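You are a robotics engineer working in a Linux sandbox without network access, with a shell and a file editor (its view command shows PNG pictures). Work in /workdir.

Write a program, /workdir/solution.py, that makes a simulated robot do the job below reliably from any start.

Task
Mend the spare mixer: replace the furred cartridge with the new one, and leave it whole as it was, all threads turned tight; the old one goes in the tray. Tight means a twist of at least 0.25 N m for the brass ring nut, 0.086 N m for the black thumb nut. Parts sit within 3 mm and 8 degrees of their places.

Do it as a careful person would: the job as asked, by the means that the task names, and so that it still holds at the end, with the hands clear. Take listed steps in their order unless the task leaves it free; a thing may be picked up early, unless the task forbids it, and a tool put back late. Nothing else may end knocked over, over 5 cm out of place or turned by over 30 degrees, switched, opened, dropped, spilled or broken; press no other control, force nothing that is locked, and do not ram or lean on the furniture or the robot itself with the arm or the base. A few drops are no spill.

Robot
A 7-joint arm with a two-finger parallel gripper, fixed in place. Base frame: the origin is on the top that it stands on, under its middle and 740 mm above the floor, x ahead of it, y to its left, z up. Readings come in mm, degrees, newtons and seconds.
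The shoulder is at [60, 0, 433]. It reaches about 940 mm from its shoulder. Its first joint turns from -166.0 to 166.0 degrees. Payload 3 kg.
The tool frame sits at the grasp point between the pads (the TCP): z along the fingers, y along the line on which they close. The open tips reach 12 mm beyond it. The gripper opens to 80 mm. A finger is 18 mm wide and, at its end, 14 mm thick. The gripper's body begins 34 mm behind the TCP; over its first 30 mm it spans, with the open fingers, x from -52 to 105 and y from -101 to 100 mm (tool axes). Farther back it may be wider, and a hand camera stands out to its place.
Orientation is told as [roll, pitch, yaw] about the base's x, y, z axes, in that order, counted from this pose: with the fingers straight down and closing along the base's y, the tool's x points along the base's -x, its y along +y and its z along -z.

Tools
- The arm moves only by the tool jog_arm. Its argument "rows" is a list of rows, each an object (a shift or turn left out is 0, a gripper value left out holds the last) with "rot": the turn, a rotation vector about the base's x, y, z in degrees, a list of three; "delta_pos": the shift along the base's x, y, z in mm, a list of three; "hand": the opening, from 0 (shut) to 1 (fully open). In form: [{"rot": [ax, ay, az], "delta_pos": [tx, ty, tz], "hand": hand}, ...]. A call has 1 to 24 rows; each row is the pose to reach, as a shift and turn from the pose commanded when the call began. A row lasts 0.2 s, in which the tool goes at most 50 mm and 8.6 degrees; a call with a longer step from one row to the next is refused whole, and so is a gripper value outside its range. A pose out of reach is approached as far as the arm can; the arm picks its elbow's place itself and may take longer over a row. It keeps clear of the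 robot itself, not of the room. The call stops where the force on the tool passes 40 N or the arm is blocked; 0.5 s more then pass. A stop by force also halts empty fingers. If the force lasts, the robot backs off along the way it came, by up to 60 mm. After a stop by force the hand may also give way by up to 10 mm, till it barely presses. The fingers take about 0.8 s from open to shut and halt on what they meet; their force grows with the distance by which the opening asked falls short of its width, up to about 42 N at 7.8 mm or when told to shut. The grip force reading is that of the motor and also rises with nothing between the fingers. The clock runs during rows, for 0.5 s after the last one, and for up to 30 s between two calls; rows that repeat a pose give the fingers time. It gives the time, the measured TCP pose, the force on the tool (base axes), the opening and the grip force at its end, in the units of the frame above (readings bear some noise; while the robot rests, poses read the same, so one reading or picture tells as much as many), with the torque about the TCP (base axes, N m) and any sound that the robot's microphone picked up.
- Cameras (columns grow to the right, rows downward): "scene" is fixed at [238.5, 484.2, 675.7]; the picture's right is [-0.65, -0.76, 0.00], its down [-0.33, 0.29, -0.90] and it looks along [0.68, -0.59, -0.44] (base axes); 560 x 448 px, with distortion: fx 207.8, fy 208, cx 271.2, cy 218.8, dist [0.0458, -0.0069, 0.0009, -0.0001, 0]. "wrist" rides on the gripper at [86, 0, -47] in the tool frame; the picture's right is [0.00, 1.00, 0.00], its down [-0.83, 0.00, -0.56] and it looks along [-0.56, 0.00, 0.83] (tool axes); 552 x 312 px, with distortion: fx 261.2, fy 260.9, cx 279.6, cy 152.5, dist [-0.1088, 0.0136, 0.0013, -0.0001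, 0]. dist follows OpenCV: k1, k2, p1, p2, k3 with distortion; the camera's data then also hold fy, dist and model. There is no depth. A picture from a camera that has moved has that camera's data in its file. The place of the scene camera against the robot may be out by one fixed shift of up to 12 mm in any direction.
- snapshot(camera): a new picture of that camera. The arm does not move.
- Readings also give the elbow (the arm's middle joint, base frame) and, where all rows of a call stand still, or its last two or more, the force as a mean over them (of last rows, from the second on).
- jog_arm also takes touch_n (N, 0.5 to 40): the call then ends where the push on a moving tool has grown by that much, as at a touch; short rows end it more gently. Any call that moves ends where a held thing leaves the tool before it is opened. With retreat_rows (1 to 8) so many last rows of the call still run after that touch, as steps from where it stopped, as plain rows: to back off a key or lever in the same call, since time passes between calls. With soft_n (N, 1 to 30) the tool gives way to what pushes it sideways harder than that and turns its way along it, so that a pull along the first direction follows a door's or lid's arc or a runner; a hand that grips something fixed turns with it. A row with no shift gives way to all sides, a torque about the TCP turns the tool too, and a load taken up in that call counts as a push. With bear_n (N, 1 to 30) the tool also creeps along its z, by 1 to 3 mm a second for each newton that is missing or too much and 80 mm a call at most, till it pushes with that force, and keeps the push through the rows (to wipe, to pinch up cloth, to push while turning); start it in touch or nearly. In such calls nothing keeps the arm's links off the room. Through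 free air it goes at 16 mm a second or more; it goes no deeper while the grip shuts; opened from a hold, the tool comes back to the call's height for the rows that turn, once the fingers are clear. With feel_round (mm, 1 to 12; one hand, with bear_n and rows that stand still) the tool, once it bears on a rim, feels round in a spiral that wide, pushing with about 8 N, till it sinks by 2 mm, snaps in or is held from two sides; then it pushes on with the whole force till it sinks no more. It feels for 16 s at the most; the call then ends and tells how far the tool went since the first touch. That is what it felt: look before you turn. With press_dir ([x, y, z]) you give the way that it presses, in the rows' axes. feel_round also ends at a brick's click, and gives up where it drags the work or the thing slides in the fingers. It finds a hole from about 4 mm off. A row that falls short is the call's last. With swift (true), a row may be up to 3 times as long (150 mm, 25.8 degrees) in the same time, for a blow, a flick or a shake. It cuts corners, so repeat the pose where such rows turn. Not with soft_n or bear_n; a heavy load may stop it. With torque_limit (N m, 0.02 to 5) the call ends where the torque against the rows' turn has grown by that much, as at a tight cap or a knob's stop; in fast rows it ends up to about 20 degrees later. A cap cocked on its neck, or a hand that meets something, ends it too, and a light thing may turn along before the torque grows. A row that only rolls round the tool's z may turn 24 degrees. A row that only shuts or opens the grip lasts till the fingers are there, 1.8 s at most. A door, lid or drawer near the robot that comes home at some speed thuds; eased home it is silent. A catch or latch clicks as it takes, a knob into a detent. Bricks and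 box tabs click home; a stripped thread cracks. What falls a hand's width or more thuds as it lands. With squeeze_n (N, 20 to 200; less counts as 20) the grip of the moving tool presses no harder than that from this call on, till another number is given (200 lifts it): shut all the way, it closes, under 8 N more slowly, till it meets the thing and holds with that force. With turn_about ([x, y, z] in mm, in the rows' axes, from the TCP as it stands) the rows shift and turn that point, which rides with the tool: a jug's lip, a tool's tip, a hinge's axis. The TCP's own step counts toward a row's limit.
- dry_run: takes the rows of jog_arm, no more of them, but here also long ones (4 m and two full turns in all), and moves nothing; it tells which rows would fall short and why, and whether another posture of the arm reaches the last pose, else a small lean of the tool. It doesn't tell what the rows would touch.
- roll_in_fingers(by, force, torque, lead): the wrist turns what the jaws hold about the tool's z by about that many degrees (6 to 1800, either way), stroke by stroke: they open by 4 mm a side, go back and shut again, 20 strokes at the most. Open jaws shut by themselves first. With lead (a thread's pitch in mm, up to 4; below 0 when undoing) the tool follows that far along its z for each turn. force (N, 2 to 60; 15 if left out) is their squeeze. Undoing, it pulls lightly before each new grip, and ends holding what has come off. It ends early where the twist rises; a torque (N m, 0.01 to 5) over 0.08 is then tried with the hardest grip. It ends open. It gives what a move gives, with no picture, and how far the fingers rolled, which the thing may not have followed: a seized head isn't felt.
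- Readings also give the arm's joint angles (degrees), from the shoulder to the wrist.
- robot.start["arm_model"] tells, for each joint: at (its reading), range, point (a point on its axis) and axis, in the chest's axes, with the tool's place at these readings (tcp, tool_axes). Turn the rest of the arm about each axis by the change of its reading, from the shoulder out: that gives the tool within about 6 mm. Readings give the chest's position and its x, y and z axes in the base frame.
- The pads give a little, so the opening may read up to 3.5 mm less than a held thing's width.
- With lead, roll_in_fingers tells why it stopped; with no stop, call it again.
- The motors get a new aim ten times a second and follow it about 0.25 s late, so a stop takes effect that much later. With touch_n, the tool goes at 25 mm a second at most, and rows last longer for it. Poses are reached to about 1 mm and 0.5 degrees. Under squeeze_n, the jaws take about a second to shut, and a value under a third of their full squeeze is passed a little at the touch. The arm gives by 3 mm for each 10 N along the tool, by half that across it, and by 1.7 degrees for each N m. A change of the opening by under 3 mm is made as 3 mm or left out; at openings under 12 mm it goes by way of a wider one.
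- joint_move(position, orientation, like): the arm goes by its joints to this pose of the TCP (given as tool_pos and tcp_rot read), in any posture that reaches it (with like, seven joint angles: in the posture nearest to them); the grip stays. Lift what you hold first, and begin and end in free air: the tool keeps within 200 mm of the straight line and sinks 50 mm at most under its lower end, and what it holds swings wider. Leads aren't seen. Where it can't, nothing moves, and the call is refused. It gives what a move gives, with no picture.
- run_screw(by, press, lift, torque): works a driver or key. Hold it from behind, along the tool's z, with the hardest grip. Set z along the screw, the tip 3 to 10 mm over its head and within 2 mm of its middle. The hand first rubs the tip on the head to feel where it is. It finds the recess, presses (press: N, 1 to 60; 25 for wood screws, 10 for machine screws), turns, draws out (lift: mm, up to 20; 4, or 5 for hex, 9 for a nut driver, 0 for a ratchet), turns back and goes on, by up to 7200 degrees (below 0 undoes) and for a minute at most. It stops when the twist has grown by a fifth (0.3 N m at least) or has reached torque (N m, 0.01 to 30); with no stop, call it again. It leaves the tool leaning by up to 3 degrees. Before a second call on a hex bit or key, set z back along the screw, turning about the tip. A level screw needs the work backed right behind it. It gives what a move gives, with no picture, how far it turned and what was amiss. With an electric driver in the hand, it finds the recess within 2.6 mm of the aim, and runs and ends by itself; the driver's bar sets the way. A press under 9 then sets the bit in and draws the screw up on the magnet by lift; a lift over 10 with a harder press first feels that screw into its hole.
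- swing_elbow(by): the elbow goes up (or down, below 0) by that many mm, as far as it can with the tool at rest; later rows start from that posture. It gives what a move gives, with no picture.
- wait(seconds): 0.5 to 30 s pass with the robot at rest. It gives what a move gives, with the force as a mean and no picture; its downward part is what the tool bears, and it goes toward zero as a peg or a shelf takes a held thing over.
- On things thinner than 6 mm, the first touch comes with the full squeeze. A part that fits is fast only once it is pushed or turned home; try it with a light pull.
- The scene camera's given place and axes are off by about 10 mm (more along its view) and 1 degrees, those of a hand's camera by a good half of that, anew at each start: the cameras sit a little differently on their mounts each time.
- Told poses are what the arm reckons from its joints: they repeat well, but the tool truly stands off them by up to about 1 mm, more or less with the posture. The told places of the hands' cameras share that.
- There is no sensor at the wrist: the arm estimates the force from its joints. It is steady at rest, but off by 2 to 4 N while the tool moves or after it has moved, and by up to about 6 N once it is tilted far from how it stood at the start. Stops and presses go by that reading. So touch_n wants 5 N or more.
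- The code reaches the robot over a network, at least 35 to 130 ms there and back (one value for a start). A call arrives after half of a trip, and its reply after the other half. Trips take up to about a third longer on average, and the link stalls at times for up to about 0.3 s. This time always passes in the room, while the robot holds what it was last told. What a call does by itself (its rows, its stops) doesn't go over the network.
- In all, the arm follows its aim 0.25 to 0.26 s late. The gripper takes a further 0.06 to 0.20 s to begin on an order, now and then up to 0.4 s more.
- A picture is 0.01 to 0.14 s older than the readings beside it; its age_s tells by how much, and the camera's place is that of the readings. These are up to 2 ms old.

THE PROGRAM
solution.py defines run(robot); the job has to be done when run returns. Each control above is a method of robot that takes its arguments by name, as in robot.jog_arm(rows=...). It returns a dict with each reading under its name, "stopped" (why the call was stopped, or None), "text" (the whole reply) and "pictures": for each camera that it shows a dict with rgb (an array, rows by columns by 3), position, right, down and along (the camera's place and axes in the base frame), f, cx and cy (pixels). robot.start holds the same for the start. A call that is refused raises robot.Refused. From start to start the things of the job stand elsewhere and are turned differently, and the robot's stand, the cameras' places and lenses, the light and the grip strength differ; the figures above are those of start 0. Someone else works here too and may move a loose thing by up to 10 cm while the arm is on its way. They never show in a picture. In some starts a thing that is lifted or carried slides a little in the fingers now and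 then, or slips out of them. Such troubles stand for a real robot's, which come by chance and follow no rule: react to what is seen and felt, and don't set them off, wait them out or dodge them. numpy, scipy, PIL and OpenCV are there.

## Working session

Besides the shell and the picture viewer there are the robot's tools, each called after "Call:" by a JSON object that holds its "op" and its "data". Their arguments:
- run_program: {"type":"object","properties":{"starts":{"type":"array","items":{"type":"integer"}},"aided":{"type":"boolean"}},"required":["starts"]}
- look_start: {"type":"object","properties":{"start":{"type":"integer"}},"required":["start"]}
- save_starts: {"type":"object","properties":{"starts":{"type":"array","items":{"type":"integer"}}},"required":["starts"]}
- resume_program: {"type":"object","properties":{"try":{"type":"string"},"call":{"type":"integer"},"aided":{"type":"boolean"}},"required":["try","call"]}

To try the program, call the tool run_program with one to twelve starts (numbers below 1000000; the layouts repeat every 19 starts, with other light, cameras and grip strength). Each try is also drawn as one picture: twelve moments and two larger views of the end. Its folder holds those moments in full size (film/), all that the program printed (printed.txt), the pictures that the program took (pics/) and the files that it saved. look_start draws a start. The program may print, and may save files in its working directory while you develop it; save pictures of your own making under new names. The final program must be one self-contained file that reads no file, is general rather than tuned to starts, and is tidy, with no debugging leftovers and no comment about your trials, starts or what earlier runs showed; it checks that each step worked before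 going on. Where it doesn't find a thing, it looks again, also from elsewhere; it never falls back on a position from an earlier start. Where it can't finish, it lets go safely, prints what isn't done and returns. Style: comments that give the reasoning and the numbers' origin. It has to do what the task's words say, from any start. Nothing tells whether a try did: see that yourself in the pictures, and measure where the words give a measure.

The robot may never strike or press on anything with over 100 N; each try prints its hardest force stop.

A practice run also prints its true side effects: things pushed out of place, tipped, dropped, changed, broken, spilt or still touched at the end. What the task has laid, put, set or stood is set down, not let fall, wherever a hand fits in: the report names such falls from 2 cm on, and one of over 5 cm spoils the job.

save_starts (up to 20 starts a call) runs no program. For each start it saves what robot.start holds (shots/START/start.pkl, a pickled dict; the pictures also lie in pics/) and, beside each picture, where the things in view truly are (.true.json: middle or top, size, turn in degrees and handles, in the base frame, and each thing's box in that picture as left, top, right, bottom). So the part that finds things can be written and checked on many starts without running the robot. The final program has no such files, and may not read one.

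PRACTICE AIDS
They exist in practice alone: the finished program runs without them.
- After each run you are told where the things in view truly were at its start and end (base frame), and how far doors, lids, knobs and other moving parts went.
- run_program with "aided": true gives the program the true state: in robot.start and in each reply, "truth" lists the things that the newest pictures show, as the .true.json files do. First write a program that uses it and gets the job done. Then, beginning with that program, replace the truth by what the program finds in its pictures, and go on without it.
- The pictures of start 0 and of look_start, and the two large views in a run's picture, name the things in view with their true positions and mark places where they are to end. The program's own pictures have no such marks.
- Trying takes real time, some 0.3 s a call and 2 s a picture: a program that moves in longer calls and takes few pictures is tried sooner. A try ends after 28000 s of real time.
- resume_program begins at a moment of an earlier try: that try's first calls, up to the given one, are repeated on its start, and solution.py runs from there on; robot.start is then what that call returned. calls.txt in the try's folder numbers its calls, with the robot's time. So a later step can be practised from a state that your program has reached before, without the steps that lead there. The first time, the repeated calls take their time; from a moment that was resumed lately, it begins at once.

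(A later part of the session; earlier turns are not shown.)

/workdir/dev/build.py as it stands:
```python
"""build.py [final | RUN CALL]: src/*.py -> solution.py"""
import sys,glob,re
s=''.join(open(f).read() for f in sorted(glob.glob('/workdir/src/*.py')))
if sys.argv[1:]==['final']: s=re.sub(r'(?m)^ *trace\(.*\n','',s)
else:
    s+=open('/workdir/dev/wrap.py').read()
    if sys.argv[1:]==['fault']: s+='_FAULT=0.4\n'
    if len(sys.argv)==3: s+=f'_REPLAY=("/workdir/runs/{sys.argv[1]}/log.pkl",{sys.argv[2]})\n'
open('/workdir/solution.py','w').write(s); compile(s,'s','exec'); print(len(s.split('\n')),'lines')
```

```bash
cd /workdir && cat src/h_job.py
```

```text
# ------------------------------------------------------------------- the job

STROKE = 240.0          # of the wrist's 328 degrees
THREAD = 1100.0         # both nuts go three turns and a little from catching to tight
PITCH = {THUMB_NUT: 0.7, RING_NUT: 1.5}
TIGHT = {THUMB_NUT: 0.086, RING_NUT: 0.25}
PUSH = 31.0             # push fits take up to 25 N, and the force reading is up to 4 N off


class Fitter(Handler):
    """The work on the mixer."""

    def __init__(self, robot):
        super().__init__(robot)
        self.felt = []

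    # ---- the mixer's axis

    def feel_axis(self):
        """A grip on something fast pulls the hand onto its middle, along the line on which the fingers close."""
        tool = self.arm.pose
        self.felt.append((tool.R[:2, 1], tool.R[:2, 1] @ tool.p[:2]))
        trace("felt", self.arm.at[5], tool.R[:2, 1] @ (tool.p - self.bench.mixer.p)[:2], self.on_axis(0) - self.bench.mixer.p, "q3", self.arm.reply["joint angles"][2], self.arm.opening)

    def on_axis(self, z):
        """A point of the mixer's axis: the last grips decide, and the pictures where they leave it open."""
        lines = self.felt[-10:] + [(0.3 * way, 0.3 * way @ self.bench.mixer.p[:2]) for way in np.eye(2)]
        return at_height(np.linalg.lstsq(*map(np.array, zip(*lines)), rcond=None)[0], z)

    def go_over_mixer(self, aim, opening=None):
        """Travel to an aim over the mixer, and check that the mixer is still there."""
        self.travel(aim, opening)
        pose = self.confirm(MIXER)
        if apart(pose.p, self.on_axis(0)) > 3 or abs(wrap(pose.yaw - self.bench.mixer.yaw)) > 2:
            self.missed = MIXER
            raise Setback("the mixer has shifted")

    def see_on_mixer(self, part, attitudes):
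        """The likeness and pose of a part on the mixer, in its seat or caught higher up, from two sides."""
        bench, views = self.bench, []
        for yaw in sorted((easiest(bench.mixer.yaw + angle, bench.mixer.p) for angle in (-45, 60)),
                          key=lambda yaw: abs(yaw - self.arm.aim[5])):
            self.go_over_mixer(aim_at(self.on_axis(CLEAR + 10), yaw), WIDE)
            views.append(self.arm.look())
        others = bench.things(part)
        guesses = [Pose(self.on_axis(z), bench.mixer.R @ attitude)
                   for z in np.arange(part.seat, entry(part) + 3, 6) for attitude in attitudes]
        pose, score = max((fit_pose(views, part.solids, guess, (12, 8, 5, 3, 2), (3, 3, 3), (3, 3, 5), others)
                           for guess in guesses), key=second)
        if pose.tilt > 6:
            pose, score = best_near(views, part, pose, others)
        trace("seated", part.name, score, [painted(view, part, pose) for view in views], pose.p - bench.seat(part).p, pose.tilt, wrap(pose.yaw - bench.mixer.yaw))
        return score * max(painted(view, part, pose) for view in views), pose

    # ---- taking apart

    def grip_aim(self, part, yaw):
        """The aim for a part on the mixer. For a grip below LOWEST, the hand swings the palm off the stud."""
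        z = self.bench.where[part].p[2] + part.grip
        if z < LOWEST and part not in PITCH:
            return aim_at(self.on_axis(z), yaw, 40 * towards(yaw + 90))
        return aim_at(self.on_axis(max(z, LOWEST)), yaw)

    def grip_in_place(self, part, yaw):
        """Shut the fingers on a part that is on the mixer."""
        arm, aim = self.arm, self.grip_aim(part, yaw)
        self.go_over_mixer(raised(aim, max(30, CLEAR - aim[2])), part.width + PLAY)
        arm.go(raised(aim, 25))
        self.close_on(part, aim, part.width)
        self.feel_axis()
        self.held.p = arm.pose.into(self.on_axis(self.bench.where[part].p[2]))

    def twist(self, part, angle):
        """One stroke with a nut, following its thread."""
        arm = self.arm
        rows = int(abs(angle) / 20) + 1
        way = aim_at(Z * max(PITCH[part] * angle / 360, LOWEST - 0.5 - arm.aim[2]), angle)
        if not arm.follow([arm.aim + way * row / rows for row in range(1, rows + 1)]):
            raise Setback(f"the {part.name} jams")
        self.feel_axis()

    def regrip(self, part, yaw):
        arm = self.arm
        arm.open(part.width + 12)
        arm.go(self.grip_aim(part, arm.aim[5]))
        arm.go(self.grip_aim(part, yaw))
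        arm.shut(part, part.width)
        self.feel_axis()

    def comes_off(self):
        """A light pull: 3 mm are 10 N if the nut is on its thread, and the hand then stays behind."""
        arm = self.arm
        aim, before = arm.aim, arm.at[2]
        arm.go(raised(aim, before + 3 - aim[2]), step=1.6)
        loose = arm.at[2] - before > 1.8
        trace("pull", before - aim[2], arm.at[2] - before, arm.force[2])
        arm.go(aim)
        return loose

    def unscrew(self, part):
        start = easy_yaw(self.bench.mixer.p) - STROKE / 2
        self.grip_in_place(part, start)
        for stroke in range(1, 11):
            self.twist(part, STROKE)
            if stroke * STROKE > THREAD / 2 and self.comes_off():
                return
            self.regrip(part, start)
            foot = self.on_axis(part.seat + PITCH[part] * min(stroke * STROKE, THREAD) / 360)
            self.held = self.arm.pose.inverse() @ upright(foot, start)
        raise Setback(f"the {part.name} doesn't come off its thread")

    def take_off(self, part):
        """Take a part off the mixer and lift it clear."""
        arm, pose = self.arm, self.bench.where[part]
        if part in PITCH:
            self.unscrew(part)
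        else:
            self.grip_in_place(part, easiest(pose.yaw + part.ways[0], pose.p))
        aim = np.r_[self.on_axis(arm.aim[2]), arm.aim[3:]]
        if not (arm.go(raised(aim, 20), step=2.5) and arm.go(raised(aim, entry(part) + 25 - pose.p[2]), step=8)):
            raise Setback(f"the {part.name} is stuck")

    def in_line(self, part):
        """Whether a part sits on the mixer so that it can be drawn off along the axis."""
        pose = self.bench.where[part]
        return self.bench.on_mixer(part) and pose.tilt < 20 and apart(pose.out(Z * part.grip), self.on_axis(0)) < 6

    def take(self, part):
        """Get a part into the fingers, wherever it is."""
        if self.in_line(part):
            self.take_off(part)
        else:
            self.pick(part)

    def remove(self, part):
        """See to it that a part is off the mixer and out of its way."""
        bench = self.bench
        if BODY[0].distance(bench.mixer.into(bench.where[part].out(part.points) * (1, 1, 0))) < 40:
            self.take(part)
            self.put_down(self.free_spots())
            self.confirm(part)

    def discard(self, part):
        """Stand a part in the tray, from the mixer or from wherever it has got to."""
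        if not self.in_line(part):
            self.stand_ready(part)
        tray = self.locate(TRAY)
        spots = [(np.hypot(x, y) / 5, at_height(tray.out([x, y, 0]), tray.p[2] + TRAY_FLOOR))
                 for x in range(-12, 13, 6) for y in range(-36, 37, 12)]
        self.take(part)
        self.put_down(spots, margin=3, tips=(0, 6, 12, 18), into=TRAY)
        self.confirm(part)

    # ---- building up

    def stand_ready(self, part):
        """Get a part upright in a place where the hand can take it as the mixer needs it."""
        for _ in range(2 * TRIES):      # turning it over takes two grips
            if self.ready(part, self.get_at(part)[0]):
                return
            self.pick(part)
            self.put_down(self.free_spots())
            self.locate(part)
        raise Trouble(f"the {part.name} won't stand upright")

    def lower_on(self, part, yaw, foot):
        """Lower the held part along the mixer's axis till its foot is at this height, or the palm at the stud.

        The fits have about 1 mm of play. Where it lands on a rim instead, it is lifted and
        tried a little turned and aside, first across the fingers, where it is known least.
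        """
        arm = self.arm

        def aim(height, x=0, y=0, angle=0):
            aim = aim_at(self.on_axis(height), yaw + angle)
            aim[:3] += pose_of(aim).R @ ([x, y, 0] - self.held.p)
            return raised(aim, max(0, LOWEST - aim[2]))

        self.go_over_mixer(aim(entry(part) + 25))
        straight = self.check_hold()
        for aside in ((0, 0, 0), (0.7, 0, 0), (-0.7, 0, 0), (0, 0.7, 3), (0, -0.7, -3), (1.4, 0, -2), (-1.4, 0, 2),
                      (0, 0, 6), (0, 0, -6), (2.2, 0, 0), (-2.2, 0, 0)):
            if not straight:
                raise Setback(f"the {part.name} sits askew in the fingers")
            arm.feel(aim(entry(part) + 5, *aside), step=4)
            arm.settle(arm.aim)
            arm.feel(aim(foot - 2, *aside), step=2)
            if arm.at[2] > aim(foot + 2)[2]:
                straight = self.check_hold()
            trace("lower", part.name, aside, (arm.pose @ self.held).p[2], arm.reply["contact_force"], arm.at - aim(foot, *aside))
            if arm.at[2] < aim(foot + 2)[2] + 0.5:
                self.bench.note(part, self.bench.seat(part))
                return
            arm.go(aim(entry(part) + 8, *aside), step=8)
            straight = self.check_hold()
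        raise Setback(f"the {part.name} doesn't go on")

    def press(self):
        """Push down, ever harder up to PUSH, till the hand sinks no more; then ease off."""
        arm, zero = self.arm, self.arm.force[2]
        for _ in range(15):
            # The robot stops at 40 N in all, and the arm gives 3 mm for each 10 N.
            before, lack = arm.at[2], min(PUSH + zero - arm.force[2], 37 - np.linalg.norm(arm.force))
            if not arm.go(raised(arm.aim, -min(7, 0.3 * lack)), step=2) or (lack < 3 and before - arm.at[2] < 0.3):
                break
            trace("press", arm.at[2], arm.aim[2], arm.reply["contact_force"], arm.reply.get("heard"))
        arm.go(raised(arm.aim, arm.at[2] - arm.aim[2]))

    def push_in_cartridge(self, yaw):
        """Its seal bites 14 mm over the seat. Where the lug then stops on the rim, a small turn finds the notch."""
        arm = self.arm
        self.lower_on(NEW, yaw, NEW.seat + 16)
        for angle in (0, 4, -4, 8, -8):
            arm.go(np.r_[arm.aim[:5], yaw + angle])
            self.press()
            self.check_hold()
            if (arm.pose @ self.held).p[2] < NEW.seat + 4:
                break
        arm.go(np.r_[arm.aim[:5], yaw])

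    def click_on_collar(self, yaw):
        """The stud keeps a gripping hand from following it down, so the fingertips press on its top."""
        arm = self.arm
        arm.heard = ""
        self.lower_on(COLLAR, yaw, COLLAR.seat)
        self.let_go()
        top = aim_at(self.on_axis(COLLAR.seat + COLLAR.points[:, 2].max() + 12), yaw)
        arm.go(raised(top, 20), opening=30)
        arm.feel(top, step=2)
        self.press()
        if "snap" not in arm.heard:
            raise Setback("the collar doesn't click on")

    def slip_on_lever(self, yaw):
        """It goes on as the stem's square is turned, and then over the spout within their play."""
        self.lower_on(LEVER, yaw + wrap(self.bench.where[NEW].yaw - self.bench.mixer.yaw) / 2, LEVER.seat)
        self.arm.go(np.r_[self.arm.aim[:5], yaw])

    def screw_on(self, part):
        """Start a nut on its thread, run it down till the fingers slide on it, and try its twist."""
        arm = self.arm
        start = easy_yaw(self.bench.mixer.p) + STROKE / 2
        self.lower_on(part, start, part.seat + PITCH[part] * THREAD / 360)
        for _ in range(3):
            self.twist(part, -STROKE)
            if not self.comes_off():
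                break
            self.regrip(part, start)
        else:
            raise Setback(f"the {part.name} doesn't catch its thread")
        for _ in np.arange(0, THREAD, STROKE):      # it may have caught only at the end of that stroke
            self.regrip(part, start)
            self.twist(part, -STROKE)
        self.regrip(part, start - 100)
        arm.holding = None
        for force in (20, 30, 40):
            arm.note(self.robot.roll_in_fingers(by=360, force=force, torque=1.5 * TIGHT[part], lead=PITCH[part]))
            arm.aim = arm.at
            if "rose to the torque" in arm.reply["text"]:
                return
        raise Setback(f"the {part.name} doesn't get tight")

    def refit(self, part):
        """Put a part on the mixer and check that it sits right. One that sits wrong there comes off first."""
        bench = self.bench
        if bench.on_mixer(part):
            self.remove(part)
            self.locate(part)
        self.stand_ready(part)
        self.pick(part)
        if part in PITCH:
            self.screw_on(part)
        else:
            fit = {NEW: self.push_in_cartridge, COLLAR: self.click_on_collar, LEVER: self.slip_on_lever}[part]
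            fit(self.yaw_to_fit(self.held))
        self.let_go()
        like, pose = self.see_on_mixer(part, [np.eye(3)])
        # The job allows 3 mm and 8 degrees; the picture tells them to about 1 mm and 1.5 degrees.
        if like < SURE or abs(pose.p[2] - part.seat) > 2 or max(pose.tilt, abs(wrap(pose.yaw - bench.mixer.yaw))) > 6.5:
            raise Setback(f"the {part.name} doesn't sit right")
        bench.note(part, pose)

    # ---- setbacks

    def free_hand(self, part):
        """Put down a part that is still being carried, let go of any other, and lift the hand clear."""
        arm, bench = self.arm, self.bench
        if self.held:
            bench.note(part, arm.pose @ self.held)
        if arm.holding and not bench.on_mixer(part):
            self.check_hold()
            self.put_down(self.free_spots())
        elif arm.aim[2] < CLEAR or self.held:
            self.let_go()
        arm.go(raised(arm.aim, max(0, CLEAR - arm.aim[2])))

    def recover(self, part):
        """After a setback, see where things have got to."""
        bench = self.bench
        self.free_hand(part)
        if self.missed is MIXER:
            self.felt = []
            self.locate(MIXER)
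        self.missed = None
        like, pose = 0, None
        if apart(bench.where[part].p, bench.mixer.p) < 90:
            steepest = 25 if part is THUMB_NUT else 80      # the others can hang on the stud or lie in the neck
            tilts = [tilt * towards(way) for tilt in range(10, steepest, 13) for way in range(0, 360, 20)]
            like, pose = self.see_on_mixer(part, turn([np.zeros(3), *tilts]))
        # Some fit is always found on the mixer's many edges, so a fair one counts only if the part is nowhere else.
        if like < 0.72:
            try:
                pose = self.locate(part)
            except Trouble:
                if like < SURE:
                    raise
        bench.note(part, pose)

    def persist(self, step, part):
        """Do a step, and begin it anew after each setback."""
        for attempt in range(TRIES):
            try:
                if attempt:
                    self.recover(part)
                return step(part)
            except Setback as setback:
                trace("SETBACK", setback)
                print(f"Setback: {setback}.")
        raise Trouble(f"{TRIES} tries with the {part.name} have failed")


def run(robot):
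    fitter = Fitter(robot)
    steps = [(fitter.locate, NEW, "found")]
    steps += [(fitter.remove, part, "taken off") for part in (THUMB_NUT, LEVER, COLLAR, RING_NUT)]
    steps += [(fitter.discard, OLD, "put in the tray")]
    steps += [(fitter.refit, part, "fitted") for part in (NEW, RING_NUT, COLLAR, LEVER, THUMB_NUT)]
    try:
        fitter.survey()
        if fitter.bench.where[NEW].tilt > 45:       # standing it up takes room, so it comes first
            steps.insert(1, (fitter.stand_ready, NEW, "stood up"))
        while steps:
            fitter.persist(*steps[0][:2])
            steps.pop(0)
        fitter.arm.go(raised(fitter.arm.aim, 100))
        print("The mixer is mended.")
    except (Trouble, Setback, robot.Refused) as trouble:
        trace("TROUBLE", trouble)
        print(f"Stopped, since {trouble}. Not done:", ", ".join(f"{part.name} {state}" for _, part, state in steps))
        with contextlib.suppress(Trouble, Setback, robot.Refused):
            fitter.free_hand(steps[0][1])
```

```bash
cd /workdir && python dev/build.py final && cmp solution.py old/final_041.py && echo same; ls runs/041_start171 runs/041_start171/pics | head -40; cat runs/041_start171/printed.txt; awk 'NR>=1' runs/041_start171/calls.txt | sed -n 1,5p; grep -n "" runs/041_start171/calls.txt | sed -n 170,290p | cut -c1-200
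```

```text
1995 lines
same
runs/041_start171:
calls.txt
film
film.png
pics
printed.txt
solution.py

runs/041_start171/pics:
000_scene.json
000_scene.png
000_wrist.json
000_wrist.png
004_wrist.json
004_wrist.png
007_wrist.json
007_wrist.png
010_wrist.json
010_wrist.png
012_wrist.json
012_wrist.png
015_wrist.json
015_wrist.png
018_wrist.json
018_wrist.png
021_wrist.json
021_wrist.png
025_wrist.json
025_wrist.png
028_wrist.json
028_wrist.png
034_wrist.json
034_wrist.png
080_wrist.json
080_wrist.png
086_wrist.json
086_wrist.png
089_wrist.json
089_wrist.png
101_wrist.json
Setback: the ring nut jams.
Setback: the ring nut doesn't come off its thread.
Setback: the ring nut doesn't come off its thread.
Setback: the lever isn't where it was.
The mixer is mended.
1 1.6 s jog_arm
2 6.1 s jog_arm
3 6.2 s snapshot
4 9.1 s jog_arm
5 10.8 s joint_move
170:170 319.4 s snapshot
171:171 319.9 s snapshot
172:172 325.2 s jog_arm
173:173 326.4 s jog_arm
174:174 327.8 s jog_arm
175:175 329.2 s jog_arm
176:176 329.2 s snapshot
177:177 334.2 s jog_arm
178:178 335.6 s joint_move
179:179 336.3 s jog_arm
180:180 336.4 s snapshot
181:181 337.2 s jog_arm
182:182 337.2 s snapshot
183:183 338.6 s jog_arm
184:184 339.5 s jog_arm
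185:185 340.5 s jog_arm
186:186 341.5 s jog_arm
187:187 343.7 s jog_arm
188:188 345.0 s jog_arm
189:189 346.6 s jog_arm
190:190 350.1 s jog_arm
191:191 350.9 s jog_arm
192:192 350.9 s snapshot
193:193 351.0 s snapshot
194:194 353.1 s jog_arm
195:195 354.1 s jog_arm
196:196 355.1 s jog_arm
197:197 356.1 s jog_arm
198:198 359.1 s jog_arm
199:199 359.9 s jog_arm
200:200 361.2 s jog_arm
201:201 362.4 s jog_arm
202:202 363.6 s jog_arm
203:203 364.8 s jog_arm
204:204 365.8 s jog_arm
205:205 366.6 s jog_arm
206:206 367.4 s jog_arm
207:207 368.1 s jog_arm
208:208 368.2 s snapshot
209:209 369.9 s jog_arm
210:210 371.1 s jog_arm
211:211 372.4 s jog_arm
212:212 375.0 s jog_arm
213:213 375.8 s jog_arm
214:214 375.9 s snapshot
215:215 375.9 s snapshot
216:216 379.8 s jog_arm
217:217 380.5 s jog_arm
218:218 380.6 s snapshot
219:219 380.7 s snapshot
220:220 384.9 s jog_arm
221:221 386.0 s joint_move
222:222 387.5 s jog_arm
223:223 387.6 s snapshot
224:224 388.4 s jog_arm
225:225 388.4 s snapshot
226:226 389.8 s jog_arm
227:227 391.9 s jog_arm
228:228 393.6 s jog_arm
229:229 395.2 s jog_arm
230:230 400.7 s jog_arm
231:231 402.3 s joint_move
232:232 403.1 s jog_arm
233:233 403.2 s snapshot
234:234 403.3 s snapshot
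235:235 405.3 s jog_arm
236:236 406.3 s jog_arm
237:237 407.3 s jog_arm
238:238 408.2 s jog_arm
239:239 413.6 s jog_arm
240:240 415.7 s jog_arm
241:241 418.9 s jog_arm
242:242 420.1 s jog_arm
243:243 420.9 s jog_arm
244:244 422.0 s jog_arm
245:245 422.8 s jog_arm
246:246 425.6 s jog_arm
247:247 427.6 s jog_arm
248:248 430.9 s jog_arm
249:249 431.9 s jog_arm
250:250 432.6 s jog_arm
251:251 435.4 s jog_arm
252:252 437.1 s jog_arm
253:253 440.4 s jog_arm
254:254 441.8 s jog_arm
255:255 442.5 s jog_arm
256:256 445.3 s jog_arm
257:257 446.7 s jog_arm
258:258 449.8 s jog_arm
259:259 450.8 s jog_arm
260:260 451.6 s jog_arm
261:261 454.3 s jog_arm
262:262 456.0 s jog_arm
263:263 459.7 s jog_arm
264:264 461.5 s jog_arm
265:265 462.2 s jog_arm
266:266 465.1 s jog_arm
267:267 466.8 s jog_arm
268:268 470.2 s jog_arm
269:269 471.2 s jog_arm
270:270 472.6 s jog_arm
271:271 473.3 s jog_arm
272:272 476.1 s jog_arm
273:273 478.5 s joint_move
274:274 479.3 s jog_arm
275:275 479.4 s snapshot
276:276 479.4 s snapshot
277:277 483.3 s jog_arm
278:278 484.0 s jog_arm
279:279 484.1 s snapshot
280:280 484.2 s snapshot
281:281 519.2 s jog_arm
282:282 519.9 s jog_arm
283:283 520.0 s snapshot
284:284 521.0 s jog_arm
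285:285 522.0 s jog_arm
286:286 522.9 s jog_arm
287:287 523.9 s jog_arm
288:288 525.9 s jog_arm
289:289 527.8 s jog_arm
290:290 531.4 s jog_arm
```

```bash
cd /workdir && cat src/e_arm.py; cat dev/wrap.py; cat dev/build.py
```

```text
# -------------------------------------------------------------------- moving
# A pose of the hand is kept as an aim: [x, y, z, lean about x, lean about y, yaw]. The
# yaw isn't wrapped, since it tells how far the wrist is wound.

DOWN = np.diag([-1.0, 1, -1])       # the tool's axes with no lean and no yaw
WIDE = 80.0                         # the full opening
WRIST = 65.0                        # its radius, from pictures of the arm


def aim_at(point, yaw, lean=(0, 0)):
    return np.array([*point, *lean[:2], yaw], float)


def raised(aim, by):
    return aim + aim_at(Z * by, 0)


def backed(aim, by):
    """An aim so far behind this one, along the fingers."""
    return aim - aim_at(pose_of(aim).R[:, 2] * by, 0)


def pose_of(aim):
    return Pose(aim[:3], turn([aim[3], aim[4], 0]) @ turn(Z * aim[5]) @ DOWN)


def easy_yaw(point):
    """The hand's yaw over this point with the last joint in mid range (-209 to 119)."""
    return heading(point - SHOULDER) + 45


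def easiest(yaw, point):
    """This yaw, give or take whole turns, with the wrist wound least."""
    return easy_yaw(point) + wrap(yaw - easy_yaw(point))


def aim_of(pose, near_yaw):
    hinge = np.cross(-Z, pose.R[:, 2])
    lean = hinge * (180 - pose.tilt) / max(np.linalg.norm(hinge), 1e-9)
    yaw = heading((turn(-lean) @ pose.R @ DOWN)[:, 0])
    return aim_at(pose.p, near_yaw + wrap(yaw - near_yaw), lean)


def stops(start, aim, step):
    """Aims on the straight way to this one: step mm apart at most, and within what a row may turn."""
    way = aim - start
    only_rolls = np.abs(way[:5]).max() < 1e-6 and np.abs(aim[3:5]).max() < 1e-6
    rows = int(max(np.linalg.norm(way[:3]) / step, np.linalg.norm(way[3:]) / (22 if only_rolls else 7.5))) + 1
    return list(np.linspace(start, aim, rows + 1)[1:])


class Joints:
    """The arm's kinematics, from the model that the robot tells."""

    def __init__(self, start):
        model = start["arm_model"]
        chest = Pose(start["chest position"], np.transpose(start["chest axes"]))
        self.at, self.range = np.array(model["at"]), np.array(model["range"])
        self.points, self.axes = chest.out(model["point"]), np.array(model["axis"]) @ chest.R.T
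        self.tool = chest @ Pose(model["tcp"], np.transpose(model["tool_axes"]))

    def forward(self, angles):
        """The tool's pose at these angles, and a point and the direction of each joint's axis."""
        link, points, axes = Pose(), [], []
        for point, axis, change in zip(self.points, self.axes, angles - self.at):
            points.append(link.out(point))
            axes.append(link.R @ axis)
            link = link @ Pose(point, turn(axis * change)) @ Pose(-point)
        return link @ self.tool, points, axes

    def posture(self, aim):
        """The joint angles for an aim, with the elbow straight up; None out of reach."""
        goal, bearing = pose_of(aim), heading(aim[:3] - SHOULDER)
        angles = np.array([bearing, 15, 0, 130, 0, 55, bearing - aim[5]])
        moving = [0, 1, 3, 4, 5, 6]
        for _ in range(25):
            tool, points, axes = self.forward(angles)
            miss = np.r_[goal.p - tool.p, turn_vector(goal.R @ tool.R.T)]
            if np.abs(miss).max() < 0.2:
                inside = (angles > self.range[:, 0] + 8) & (angles < self.range[:, 1] - 8)
                # The arm is stretched with its elbow at 27 degrees.
                return angles.tolist() if inside.all() and angles[3] > 42 else None
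            slopes = np.c_[np.radians(np.cross(axes, tool.p - points)), axes].T
            step = np.linalg.lstsq(slopes[:, moving], miss, rcond=1e-4)[0]
            angles[moving] += step * min(1, 20 / np.abs(step).max())
        return None

    def wrist(self, angles):
        """The middles of balls of radius WRIST round the wrist and the forearm, which bulges out along joint 6."""
        _, points, axes = self.forward(angles)
        return points[5] + np.array([(0, 0), (0, 55), (-100, 70), (-200, 20)]) @ axes[4:6]

    def awkward(self, aim):
        """Whether the wrist is bent inward and aside at once here, so that it would flip over as the hand rises."""
        angles = self.posture(aim)
        outward, aside, _ = angles[5] * towards(angles[4])
        return outward < 0 and abs(aside) > 6


class Arm:
    """The robot's controls in terms of aims. It keeps the aim last given, since rows count from that."""

    def __init__(self, robot):
        self.robot = robot
        self.joints = Joints(robot.start)
        self.reply = robot.start
        self.aim = self.at
        self.holding, self.width = None, 0.0    # the part in the fingers, and the opening on it
        self.heard = ""
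        self.barred = []                    # aims that have failed
        self.mount = self.grey = None       # of the hand camera, once they are known

    @property
    def pose(self):
        attitude = Rotation.from_euler("xyz", self.reply["tcp_rot"], degrees=True).as_matrix()
        return Pose(self.reply["tool_pos"], attitude @ DOWN)

    @property
    def at(self):
        """The measured pose, as an aim."""
        return aim_of(self.pose, heading(self.pose.p - SHOULDER) - sum(self.reply["joint angles"][4::2]))

    @property
    def opening(self):
        return self.reply["opening"]

    @property
    def force(self):
        return np.array(self.reply["contact_force"])

    def look(self):
        picture = self.robot.snapshot(camera="wrist")["pictures"]["wrist"]
        return View(picture, self.pose, self.mount, self.opening, self.grey)

    def note(self, reply):
        """Keep a reply, and watch the fingers: slack or shut ones have lost what they held."""
        self.reply = reply
        self.heard += str(reply.get("heard", ""))
        part = self.holding
        if part and (reply["grip_force"] < 8 or self.opening < 2 or "left the tool" in reply["text"]):
            self.holding, self.aim = None, self.at
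            raise Setback(f"the {part.name} has slipped out of the fingers")
        if part and abs(self.opening - self.width) > 4:
            self.width, self.aim = self.opening, self.at
            raise Setback(f"the {part.name} has shifted in the fingers")

    def follow(self, aims, opening=None, **options):
        """Go through these aims, a row each. Tells whether the hand got to the end unstopped."""
        hand = {} if opening is None else {"hand": float(np.clip(opening / WIDE, 0, 1))}
        for done in range(0, len(aims), 24):
            start, batch = pose_of(self.aim), aims[done:done + 24]
            rows = [{"delta_pos": (goal.p - start.p).tolist(),
                     "rot": turn_vector(goal.R @ start.R.T).tolist(), **hand} for goal in map(pose_of, batch)]
            self.note(self.robot.jog_arm(rows=rows, **options))
            short = "out of reach" in self.reply["text"]
            self.aim = self.at if short or self.reply["stopped"] else np.array(batch[-1])
            if short:
                self.barred.append(aims[-1])
            if short or self.reply["stopped"]:
                return False
        return True

    def go(self, aim, step=40.0, rest=0, **options):
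        """Go straight to an aim by so many mm a row, and stay there for rest rows."""
        return self.follow(stops(self.aim, aim, step) + rest * [aim], **options)

    def settle(self, aim):
        """In free air, bring the reading onto the aim: friction leaves the arm up to 1 mm off."""
        for _ in range(3):
            miss = np.abs(aim - self.at)
            if miss[:2].max() < 0.25 and miss[2:].max() < 0.5:
                break
            self.aim = self.at
            self.go(aim, rest=1)
        self.aim = np.array(aim)

    def feel(self, aim, step, force=7):
        """Go toward an aim till the hand touches something; gives the way left.

        The joints' friction can feign a touch, but only a real one comes again at the same place.
        """
        left = np.inf
        while True:
            arrived = self.go(aim, step, touch_n=force)
            before, left = left, np.linalg.norm((aim - self.at)[:3])
            if arrived or not 3 < left < before - 1:
                return left

    def swing(self, aim):
        """Go to an aim by the joints, and so into the arm's usual posture, if that can be done."""
        posture, goal = self.joints.posture(aim), pose_of(aim)
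        attitude = Rotation.from_matrix(goal.R @ DOWN).as_euler("xyz", degrees=True)
        with contextlib.suppress(self.robot.Refused):
            if posture:
                self.note(self.robot.joint_move(position=goal.p.tolist(), orientation=attitude.tolist(), like=posture))
                self.aim = self.at if self.reply["stopped"] else aim

    def straighten(self, room):
        """Put the elbow back up. It creeps aside as the arm works, which uses up the wrist's range.

        The hand strays meanwhile, so it first rises till room(aim) allows for that.
        """
        angles, posture, aim = self.reply["joint angles"], self.joints.posture(self.aim), self.aim
        if abs(angles[2]) > 15 and posture:
            stray = np.linalg.norm(self.joints.forward(np.add(angles, posture) / 2)[0].p - aim[:3])
            while room(aim) < 1.3 * stray and aim[2] < 350:
                aim = raised(aim, 10)
            if aim is self.aim or self.go(aim):
                self.swing(aim)

    def unwind(self):
        """Get back into the usual posture. The hand swings wide in that, so it first rises well above the leaflet.

        There is no such way from a wrist that has flipped over, so its bend is meanwhile led round to the front.
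        """
        goal = at_height(SHOULDER + 480 * towards(heading(self.aim[:3] - SHOULDER)), 350)
        for _ in range(6):
            angles = np.array(self.reply["joint angles"])
            back = np.clip(angles[4], -25, 25)
            angles[4:] = angles[4] - back, max(angles[5], 20), angles[6] + back
            point = self.aim[:3] + np.clip(goal - self.aim[:3], -30, (30, 30, 60))
            self.go(aim_of(Pose(point, self.joints.forward(angles)[0].R), self.aim[5]), touch_n=15)
        self.swing(aim_at(goal, easy_yaw(goal)))

    def shut(self, part, width):
        """Shut the fingers on a part, and check that they read this width."""
        before = self.opening
        self.go(self.aim, rest=1, opening=0)
        self.width = self.opening
        if abs(self.width - width) > 4.5:
            self.open(before)
            raise Setback(f"the fingers missed the {part.name}")
        self.holding = part

    def open(self, opening):
        self.holding = None
        self.go(self.aim, opening=opening)


# ===== dev wrapper =====
import pickle as _pk, traceback as _tb, time as _tm
_LOG=[]; _TR=[]; _REPLAY=None
def _fmt(a):
    if isinstance(a,(float,np.floating)): return f'{a:.2f}'
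    if isinstance(a,np.ndarray): return '['+' '.join(f'{x:.1f}' if abs(x)>9 else f'{x:.2f}' for x in a.ravel())+']'
    if isinstance(a,(list,tuple)): return '('+' '.join(map(_fmt,a))+')'
    if isinstance(a,str) and '\n' in a: return ' | '.join(l for l in a.split('\n') if not l.startswith(('elbow','chest','joint','time_s','tool_pos','tcp_rot','contact_force','opening','grip_force','mean force','stops so')))
    return str(a)
def trace(*a):
    t=next((r['time_s'] for _,_,r in _LOG[::-1] if isinstance(r,dict) and 'time_s' in r),0)
    _TR.append(f'{len(_LOG)-1} {t:.0f}s '+' '.join(map(_fmt,a)))
_FAULT=0; _DROPS=[]; _RNG=[]
def _inject(kw):
    import sys
    f=sys._getframe(3)
    if not _FAULT or f.f_code.co_name!='travel': return False
    arm=f.f_locals['arm']
    if not _RNG: _RNG.append(np.random.default_rng(int(_LOG[0][2]['pictures']['wrist']['rgb'].sum())))
    if not arm.holding or arm.holding in _DROPS or len(kw['rows'])<6 or _RNG[0].random()>_FAULT: return False
    _DROPS.append(arm.holding); k=int(_RNG[0].integers(0,len(kw['rows'])-2))
    kw['rows']=kw['rows'][:k+3]
    for row in kw['rows'][k:]: row['hand']=min(1,(arm.opening+8)/80)
    trace('INJECT',arm.holding.name); return True
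class _Proxy:
    def __init__(s,robot,old=()):
        s._r=robot; s._old=list(old); s.Refused=robot.Refused
        s.start=s._old[0][2] if old else robot.start; _LOG.append(('start',{},s.start))
    def __getattr__(s,name):
        def call(**kw):
            if len(_LOG)<len(s._old):
                n,k,r=s._old[len(_LOG)]; assert n==name,(len(_LOG),n,name)
                if n=='jog_arm':
                    d=np.abs(np.r_[k['rows'][-1]['delta_pos'],k['rows'][-1]['rot']]-np.r_[kw['rows'][-1]['delta_pos'],kw['rows'][-1]['rot']]).max()
                    if d>.5: trace('REPLAY DIFF',d)
                kw=k
            else:
                drop=name=='jog_arm' and _inject(kw)
                try: r=getattr(s._r,name)(**kw)
                except s.Refused as e: r=str(e)
                if drop: r['text']+='\nINJECTED: left the tool'
            _LOG.append((name,kw,r))
            if isinstance(r,str): trace('REFUSED',name,r); raise s.Refused(r)
            if r.get('heard') or (r.get('stopped') and 'touch_n' not in kw) or 'out of reach' in r['text']: trace('!!',name,r['text'])
            return r
        return call
_run=run
def run(robot):
    old=_pk.load(open(_REPLAY[0],'rb'))[:_REPLAY[1]+1] if _REPLAY else ()
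    try: _run(_Proxy(robot,old))
    except Exception: e=_tb.format_exc(); _TR.append(e); print(e[-400:])
    finally:
        trace('END cpu',_tm.process_time()); print(_TR[-1])
        open('trace.txt','w').write('\n'.join(_TR)+'\n'); _pk.dump(_LOG,open('log.pkl','wb'))
"""build.py [final | RUN CALL]: src/*.py -> solution.py"""
import sys,glob,re
s=''.join(open(f).read() for f in sorted(glob.glob('/workdir/src/*.py')))
if sys.argv[1:]==['final']: s=re.sub(r'(?m)^ *trace\(.*\n','',s)
else:
    s+=open('/workdir/dev/wrap.py').read()
    if sys.argv[1:]==['fault']: s+='_FAULT=0.4\n'
    if len(sys.argv)==3: s+=f'_REPLAY=("/workdir/runs/{sys.argv[1]}/log.pkl",{sys.argv[2]})\n'
open('/workdir/solution.py','w').write(s); compile(s,'s','exec'); print(len(s.split('\n')),'lines')
```

```bash
cd /workdir && sed -n 1,270p src/g_hand.py
```

```text
# ------------------------------------------------------------------ handling

GAP = 20.0              # kept to anything else on the way; a part may slide 10 mm down in the fingers
PLAY = 16.0             # by which the fingers open wider than a part
CLEAR = 215.0           # a height of the TCP at which the empty hand passes over the mixer
NUDGES = 70, 45, 24     # lengths of a push; the longest takes a part from the middle of the plinth over its side
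SURE = 0.42             # of a likeness: a thing in view gives 0.55 or more, a wrong fit about 0.3
TRIES = 6


class Handler:
    """Finds loose things, takes them up and puts them down."""

    def __init__(self, robot):
        self.robot = robot
        self.arm = Arm(robot)
        self.bench = None
        self.camera = None      # a view of the hand camera, for working out what others would show
        self.held = None        # the held part's pose in the tool frame
        self.missed = None      # the thing that wasn't where it should be

    # ---- looking

    def look_down(self, point, yaw, height=450):
        """A picture from high over a point. Leaning by 34 degrees points the camera straight down."""
        arm, outward = self.arm, towards(heading(point - SHOULDER))
        point = SHOULDER + np.clip(apart(point, SHOULDER), 350, 650) * outward
        aim = aim_at(at_height(point, height) + 45 * towards(yaw), easiest(yaw, point), 34 * towards(yaw + 90))
        arm.go(raised(arm.aim, max(0, min(330, height) - arm.aim[2])))
        arm.go(aim, rest=1, opening=WIDE)
        return arm.look()

    def look_round(self, points, turns):
        """Pictures from these points with the wrist at these angles from its middle."""
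        views = []
        for point, angle in zip(points, turns):
            self.arm.go(aim_at(point, easy_yaw(point) + angle), rest=1)
            self.arm.straighten(lambda aim: aim[2] - CLEAR + GAP)
            views.append(self.arm.look())
        return views

    def survey(self):
        """Find the mixer, the true place of the hand camera, the table's extent and what stands on it."""
        arm, pictures = self.arm, self.robot.start["pictures"]
        wide = [View(pictures["scene"]), View(pictures["wrist"], arm.pose, opening=arm.opening)]
        for bearing in heading(arm.pose.p - SHOULDER) + np.array([0, -40, 40, 0]):
            board = find_board(wide)
            if board:
                across = min((board.yaw - 90, board.yaw + 90), key=lambda yaw: abs(wrap(yaw - easy_yaw(board.p))))
                views = [self.look_down(board.p, across)]
                wide += views
                board = find_board(views)
            if board:
                arm.grey = views[0].grey = board_grey(views[0], board)
                views += self.look_round(board.out([(x, 0, 300) for x in (-70, 0, 70)]), (120, 0, -120))
                mixer, score = find_mixer(views, board)
                if score > 0.55:
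                    views += self.look_round([mixer.out(Z * CLEAR)] * 3, (-120, 0, 120))
                    mixer, _ = calibrate(views, mixer, [BOARD] + WHOLE, (5, 3, 2, 2))
                    arm.mount, self.camera, self.bench = views[0].mount, views[0], Bench(mixer, views)
                    trace("survey", mixer.p, mixer.yaw, score, arm.mount.p)
                    for part in (TRAY, NEW):
                        self.bench.note(part, (self.sight(part, views[0]) or [self.locate(part)])[0])
                    return
            wide.append(self.look_down(SHOULDER + 480 * towards(bearing), bearing + 90))
        raise Trouble("the mixer is nowhere to be seen")

    def sight(self, part, view):
        """The part's likeliest poses in one picture, if there are any."""
        found = search(view, part, self.bench.ground(view, part), self.bench.things(part))
        trace("sight", part.name, [(f[0], f[1].p, f[1].tilt) for f in found[:3]])
        return [pose for like, pose in found[:3] if like > SURE]

    def look_at(self, part, point, sides):
        """A near picture of a point of a part, from a side that isn't yet in sides; None if there is no such."""
        bench, view = self.bench, copy.copy(self.camera)
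        obstacles, others = bench.hazards(), bench.things(part)
        options = []
        for angle, height, back, aside in itertools.product(range(-135, 136, 45), (110, 150, 200, 260),
                                                            (10, 60, 120, 200, -40), (0, -70, 70, -140, 140)):
            yaw = easy_yaw(point) + angle
            aim = aim_at(upright(point, yaw).out([-back, aside, height]), yaw)
            ray = pose_of(aim).out(view.mount.p) - point
            if all(abs(wrap(heading(ray) - side)) > 55 for side in sides):
                options.append((height + abs(back - 10) + abs(aside) + abs(yaw - self.arm.aim[5]) / 10, aim))
        best, choice = np.inf, None
        for cost, aim in itertools.takewhile(lambda option: option[0] < best, sorted(options, key=first)):
            view.tool = pose_of(aim)
            if view.sees(point + circle(part.span)).all():
                cost += 600 * np.mean(~view.sees(point + circle(part.radius), others))
                if cost < best and bench.room(aim, obstacles, WIDE) > GAP and self.reaches(aim):
                    best, choice = cost, aim
        if choice is None:
            return None
        sides.append(heading(pose_of(choice).out(view.mount.p) - point))
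        self.travel(choice, WIDE)
        return self.arm.look()

    def examine(self, part, point):
        """The pose of a part near this point on which near pictures from two sides agree, or None."""
        views, guesses, sides = [], [], []
        others = self.bench.things(part)

        def likes(pose):
            return np.array([likeness(view, part, fit_pose([view], part.shape, pose, (2, 2), others=others)[0], others)
                             for view in views])

        while len(sides) < (4 if views else 2):
            view = self.look_at(part, point, sides)
            if not view:
                return None
            guesses += [guess for guess in self.sight(part, view) if apart(guess.p, point) < 200]
            if not guesses:
                continue
            views.append(view)
            pose = max((fit_pose(views, part.shape, guess, (10, 7, 5, 3, 2, 2), (5, 5, 5), (3, 3, 6), others)[0]
                        for guess in guesses), key=lambda fit: likes(fit).sum())
            if len(views) > 1:
                pose = best_attitude(views, part, pose, others)
                pose = turn_to_handle(views, pose, others) if part is LEVER else pose
            point, pose = pose.out(part.middle), self.grounded(part, pose, views)
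            sure = np.sum(likes(pose) > SURE) >= 2
            trace("examine", part.name, likes(pose), pose.p, pose.tilt, pose.yaw)
            if LUG in part.solids and pose.tilt < 45:
                pose = turn_to_lug(views, pose)
            if part is THUMB_NUT:
                pose = turn_to_hole(views, pose, others) or (pose if len(sides) == 4 else None)
            if sure and pose:
                return pose
        return None

    def grounded(self, part, pose, views):
        """The nearest pose that rests squarely on the ground, unless the pictures speak against it."""
        others, middle, hinge = self.bench.things(part), pose.out(part.middle), np.cross(pose.R[:, 2], Z)
        square = turn(hinge * ((pose.tilt + 45) % 90 - 45) / max(np.linalg.norm(hinge), 1e-9)) @ pose.R
        rest = part.resting(square, at_height(middle, np.nan_to_num(self.bench.level(middle, part))))
        rest, score = fit_pose(views, part.shape, rest, (4, 2, 2), *FLAT, others)
        _, free = fit_pose(views, part.shape, pose, (2,), *FLAT, others)
        needed = max(0.5, free - 0.2) if part is LEVER or self.bench.props_up(part, pose) else SURE
        trace("ground", score, free, needed, pose.tilt)
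        return rest if score > min(free, needed) and not sunk_in(part, rest, others) else pose

    def locate(self, part):
        """Find a thing: first near its last known place, then from over the whole bench."""
        bench = self.bench
        last = bench.where[part].out(part.middle) if part in bench.where else bench.board.p
        last = at_height(last, np.nan_to_num(bench.level(last, part)) + 15)
        # The hand can't go low while it isn't known where the mixer is.
        pose = None if part is MIXER else self.examine(part, last)
        corners = bench.board.out([(-110, -110, 0), (190, -110, 0), (190, 110, 0), (-110, 110, 0)])
        for spot, height in ((last, 300), *((corner, 320) for corner in corners), (bench.board.p, 450)):
            if pose:
                break
            with contextlib.suppress(Setback):
                guesses = self.sight(part, self.look_down(spot, easy_yaw(spot), height))
                while guesses and not pose:
                    bench.note(part, guesses[0])
                    pose = self.examine(part, guesses[0].out(part.middle))
                    guesses = [guess for guess in guesses if apart(guess.p, guesses[0].p) > 50]
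        if not pose:
            raise Trouble(f"the {part.name} is nowhere to be seen")
        bench.note(part, pose)
        return pose

    def confirm(self, part):
        """Check in a picture from here that a thing is where it should be. Gives its exact pose."""
        arm, bench, view = self.arm, self.bench, self.arm.look()
        others = bench.things(part) + ([(arm.holding.solids, arm.pose @ self.held)] if arm.holding else [])
        pose = bench.where[part]
        if np.abs(arm.aim[3:5]).max() < 5 and pose.tilt < 5:
            pose, score = fit_pose([view], part.shape, pose, (6, 4, 2, 2), *FLAT, others)
        else:   # a flat view or an unsure height leave it open how far off the thing is
            pose, score = fit_pose([view], part.shape, pose, (6, 4, 2, 2), (3, 3, 0.1), (1, 1, 1), others,
                                   axes=view.camera.R)
            pose = Pose(at_height(pose.p, bench.where[part].p[2]), bench.where[part].R)
        trace("confirm", part.name, score, painted(view, part, pose), pose.p - bench.where[part].p, wrap(pose.yaw - bench.where[part].yaw))
        if score < SURE:
            self.missed = part
            raise Setback(f"the {part.name} isn't where it was")
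        return pose

    def check_hold(self):
        """See how the part sits in the fingers. Tells whether it has at most slid straight down.

        From this close the picture is about 1 mm off, and more along its line of sight, so
        small changes and those that don't make for a clearly better fit are not believed.
        """
        part, view = self.arm.holding, self.arm.look()
        pose, axes = view.tool @ self.held, view.tool.R
        if view.sees(pose.out(part.bulk)).mean() < 0.3:     # held crosswise, it is behind the fingers
            return True
        slid, score = max((fit_pose([view], part.shape, Pose(-Z * slide) @ pose, (6, 4, 2, 2), (0.02, 0.02, 2),
                                    (0.02, 0.02, 0.5)) for slide in range(-9, 28, 3)), key=second)
        swings = range(-12, 13, 12) if score > 0.6 else range(-84, 85, 12)
        fits = (fit_pose([view], part.shape, view.tool @ Pose(Z * slide, turn(Y * swing)) @ self.held,
                         (8, 5, 3, 2), (3, 0.3, 3), (0.5, 5, 0.5), axes=axes)
                for slide in (0, 5, 10) for swing in swings)
        free, best = max(fits, key=lambda fit: fit[1] - PALM.holds(view.tool.into(fit[0].out(part.points))).any())
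        shift = free.out(part.middle) - pose.out(part.middle)
        askew = best > score + 0.12 and (np.hypot(*shift[:2]) > 2.5 or (pose.inverse() @ free).tilt > 5)
        trace("hold", part.name, score, slid.p[2] - pose.p[2], "free", best, axes.T @ shift, (pose.inverse() @ free).tilt, askew)
        if max(score, best) < SURE:
            return False
        if askew or abs(slid.p[2] - pose.p[2]) > 1.8:
            self.held = view.tool.inverse() @ (free if askew else slid)
        return not askew

    # ---- getting about

    def load(self):
        """Boxes round the held part's solids, in the tool frame."""
        part = self.arm.holding
        corners = [solid.edges(1e3 * X, 5)[0] for solid in part.solids] if part else []
        return [Block(points.min(0), points.max(0), pose=self.held) for points in corners]

    @staticmethod
    def hang(aim, load):
        """How far the fingertips or their load reach below the TCP."""
        return max([12] + [-np.min(block.corners @ pose_of(aim).R[2]) for block in load])

    def wrist_room(self, aim):
        """The least gap round the wrist and the forearm at an aim; nan out of reach."""
        if not (posture := self.arm.joints.posture(aim)):
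            return np.nan
        balls = self.arm.joints.wrist(posture)
        return min(cdist(balls, self.bench.obstacles()).min(), balls[:, 2].min() - BOARD_TOP - GAP) - WRIST

    def reaches(self, aim):
        """Whether the arm gets there with its wrist well clear."""
        return (not any(apart(aim, bar) < 40 and abs(aim[5] - bar[5]) < 45 for bar in self.arm.barred)
                and all(self.wrist_room(stop) > GAP for stop in (aim, backed(aim, 55))))

    def route(self, aim, opening):
        """Aims from over the hand to over this one. A load is kept as low as it can be, so that it can't fall far."""
        arm, load = self.arm, self.load()
        obstacles = self.bench.obstacles(arm.holding) if load else self.bench.hazards()
        points = self.bench.carrying_way(arm.holding, arm.aim, aim) if load else np.array([arm.aim, aim])
        done = np.cumsum([0] + [apart(a, b) + 1e-6 for a, b in zip(points, points[1:])])
        # The hand turns on the middle of the way. Turning far while it leans would wind the wrist to its stops.
        stages, hands = done[-1] * np.array([0, 0.3, 0.7, 1]), np.array([arm.aim, arm.aim, aim, aim])
        hands[1:3, 3:5] *= abs(aim[5] - arm.aim[5]) <= 45
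        marks = np.union1d(done, stages)
        corners = np.column_stack([np.interp(marks, done, values) for values in points.T[:2]]
                                  + [np.interp(marks, stages, values) for values in hands.T[2:]])
        way = [arm.aim]
        for a, b in zip(corners, corners[1:]):
            steps = max(apart(a, b) / (20 if load else 35), np.linalg.norm((a - b)[3:]) / 7.4)
            way += list(np.linspace(a, b, int(np.ceil(steps)) + 1)[1:])
        way = np.array(way)
        for stop in way:
            floor = max((min if load else max)(arm.aim[2], aim[2]), BOARD_TOP + GAP + self.hang(stop, load))
            stop[2] = max(floor, 400)
            while stop[2] > floor and (room := self.bench.room(stop, obstacles, opening, load)) > GAP:
                stop[2] = max(floor, stop[2] - np.clip(room - GAP, 5, 50))
            while self.wrist_room(stop) < GAP:
                stop[2] += 10
        way[:, 2] = np.minimum(np.maximum.accumulate(way[:, 2]), np.maximum.accumulate(way[::-1, 2])[::-1])
        return list(way)

    def room_here(self, aim):
        """The least gap round the hand and its load as they are, if they were at this aim."""
        arm, load = self.arm, self.load()
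        return min(aim[2] - self.hang(aim, load) - BOARD_TOP,
                   self.bench.room(aim, self.bench.obstacles(arm.holding), arm.opening, load))

    def travel(self, aim, opening=None):
        arm = self.arm
        for _ in range(2):
```

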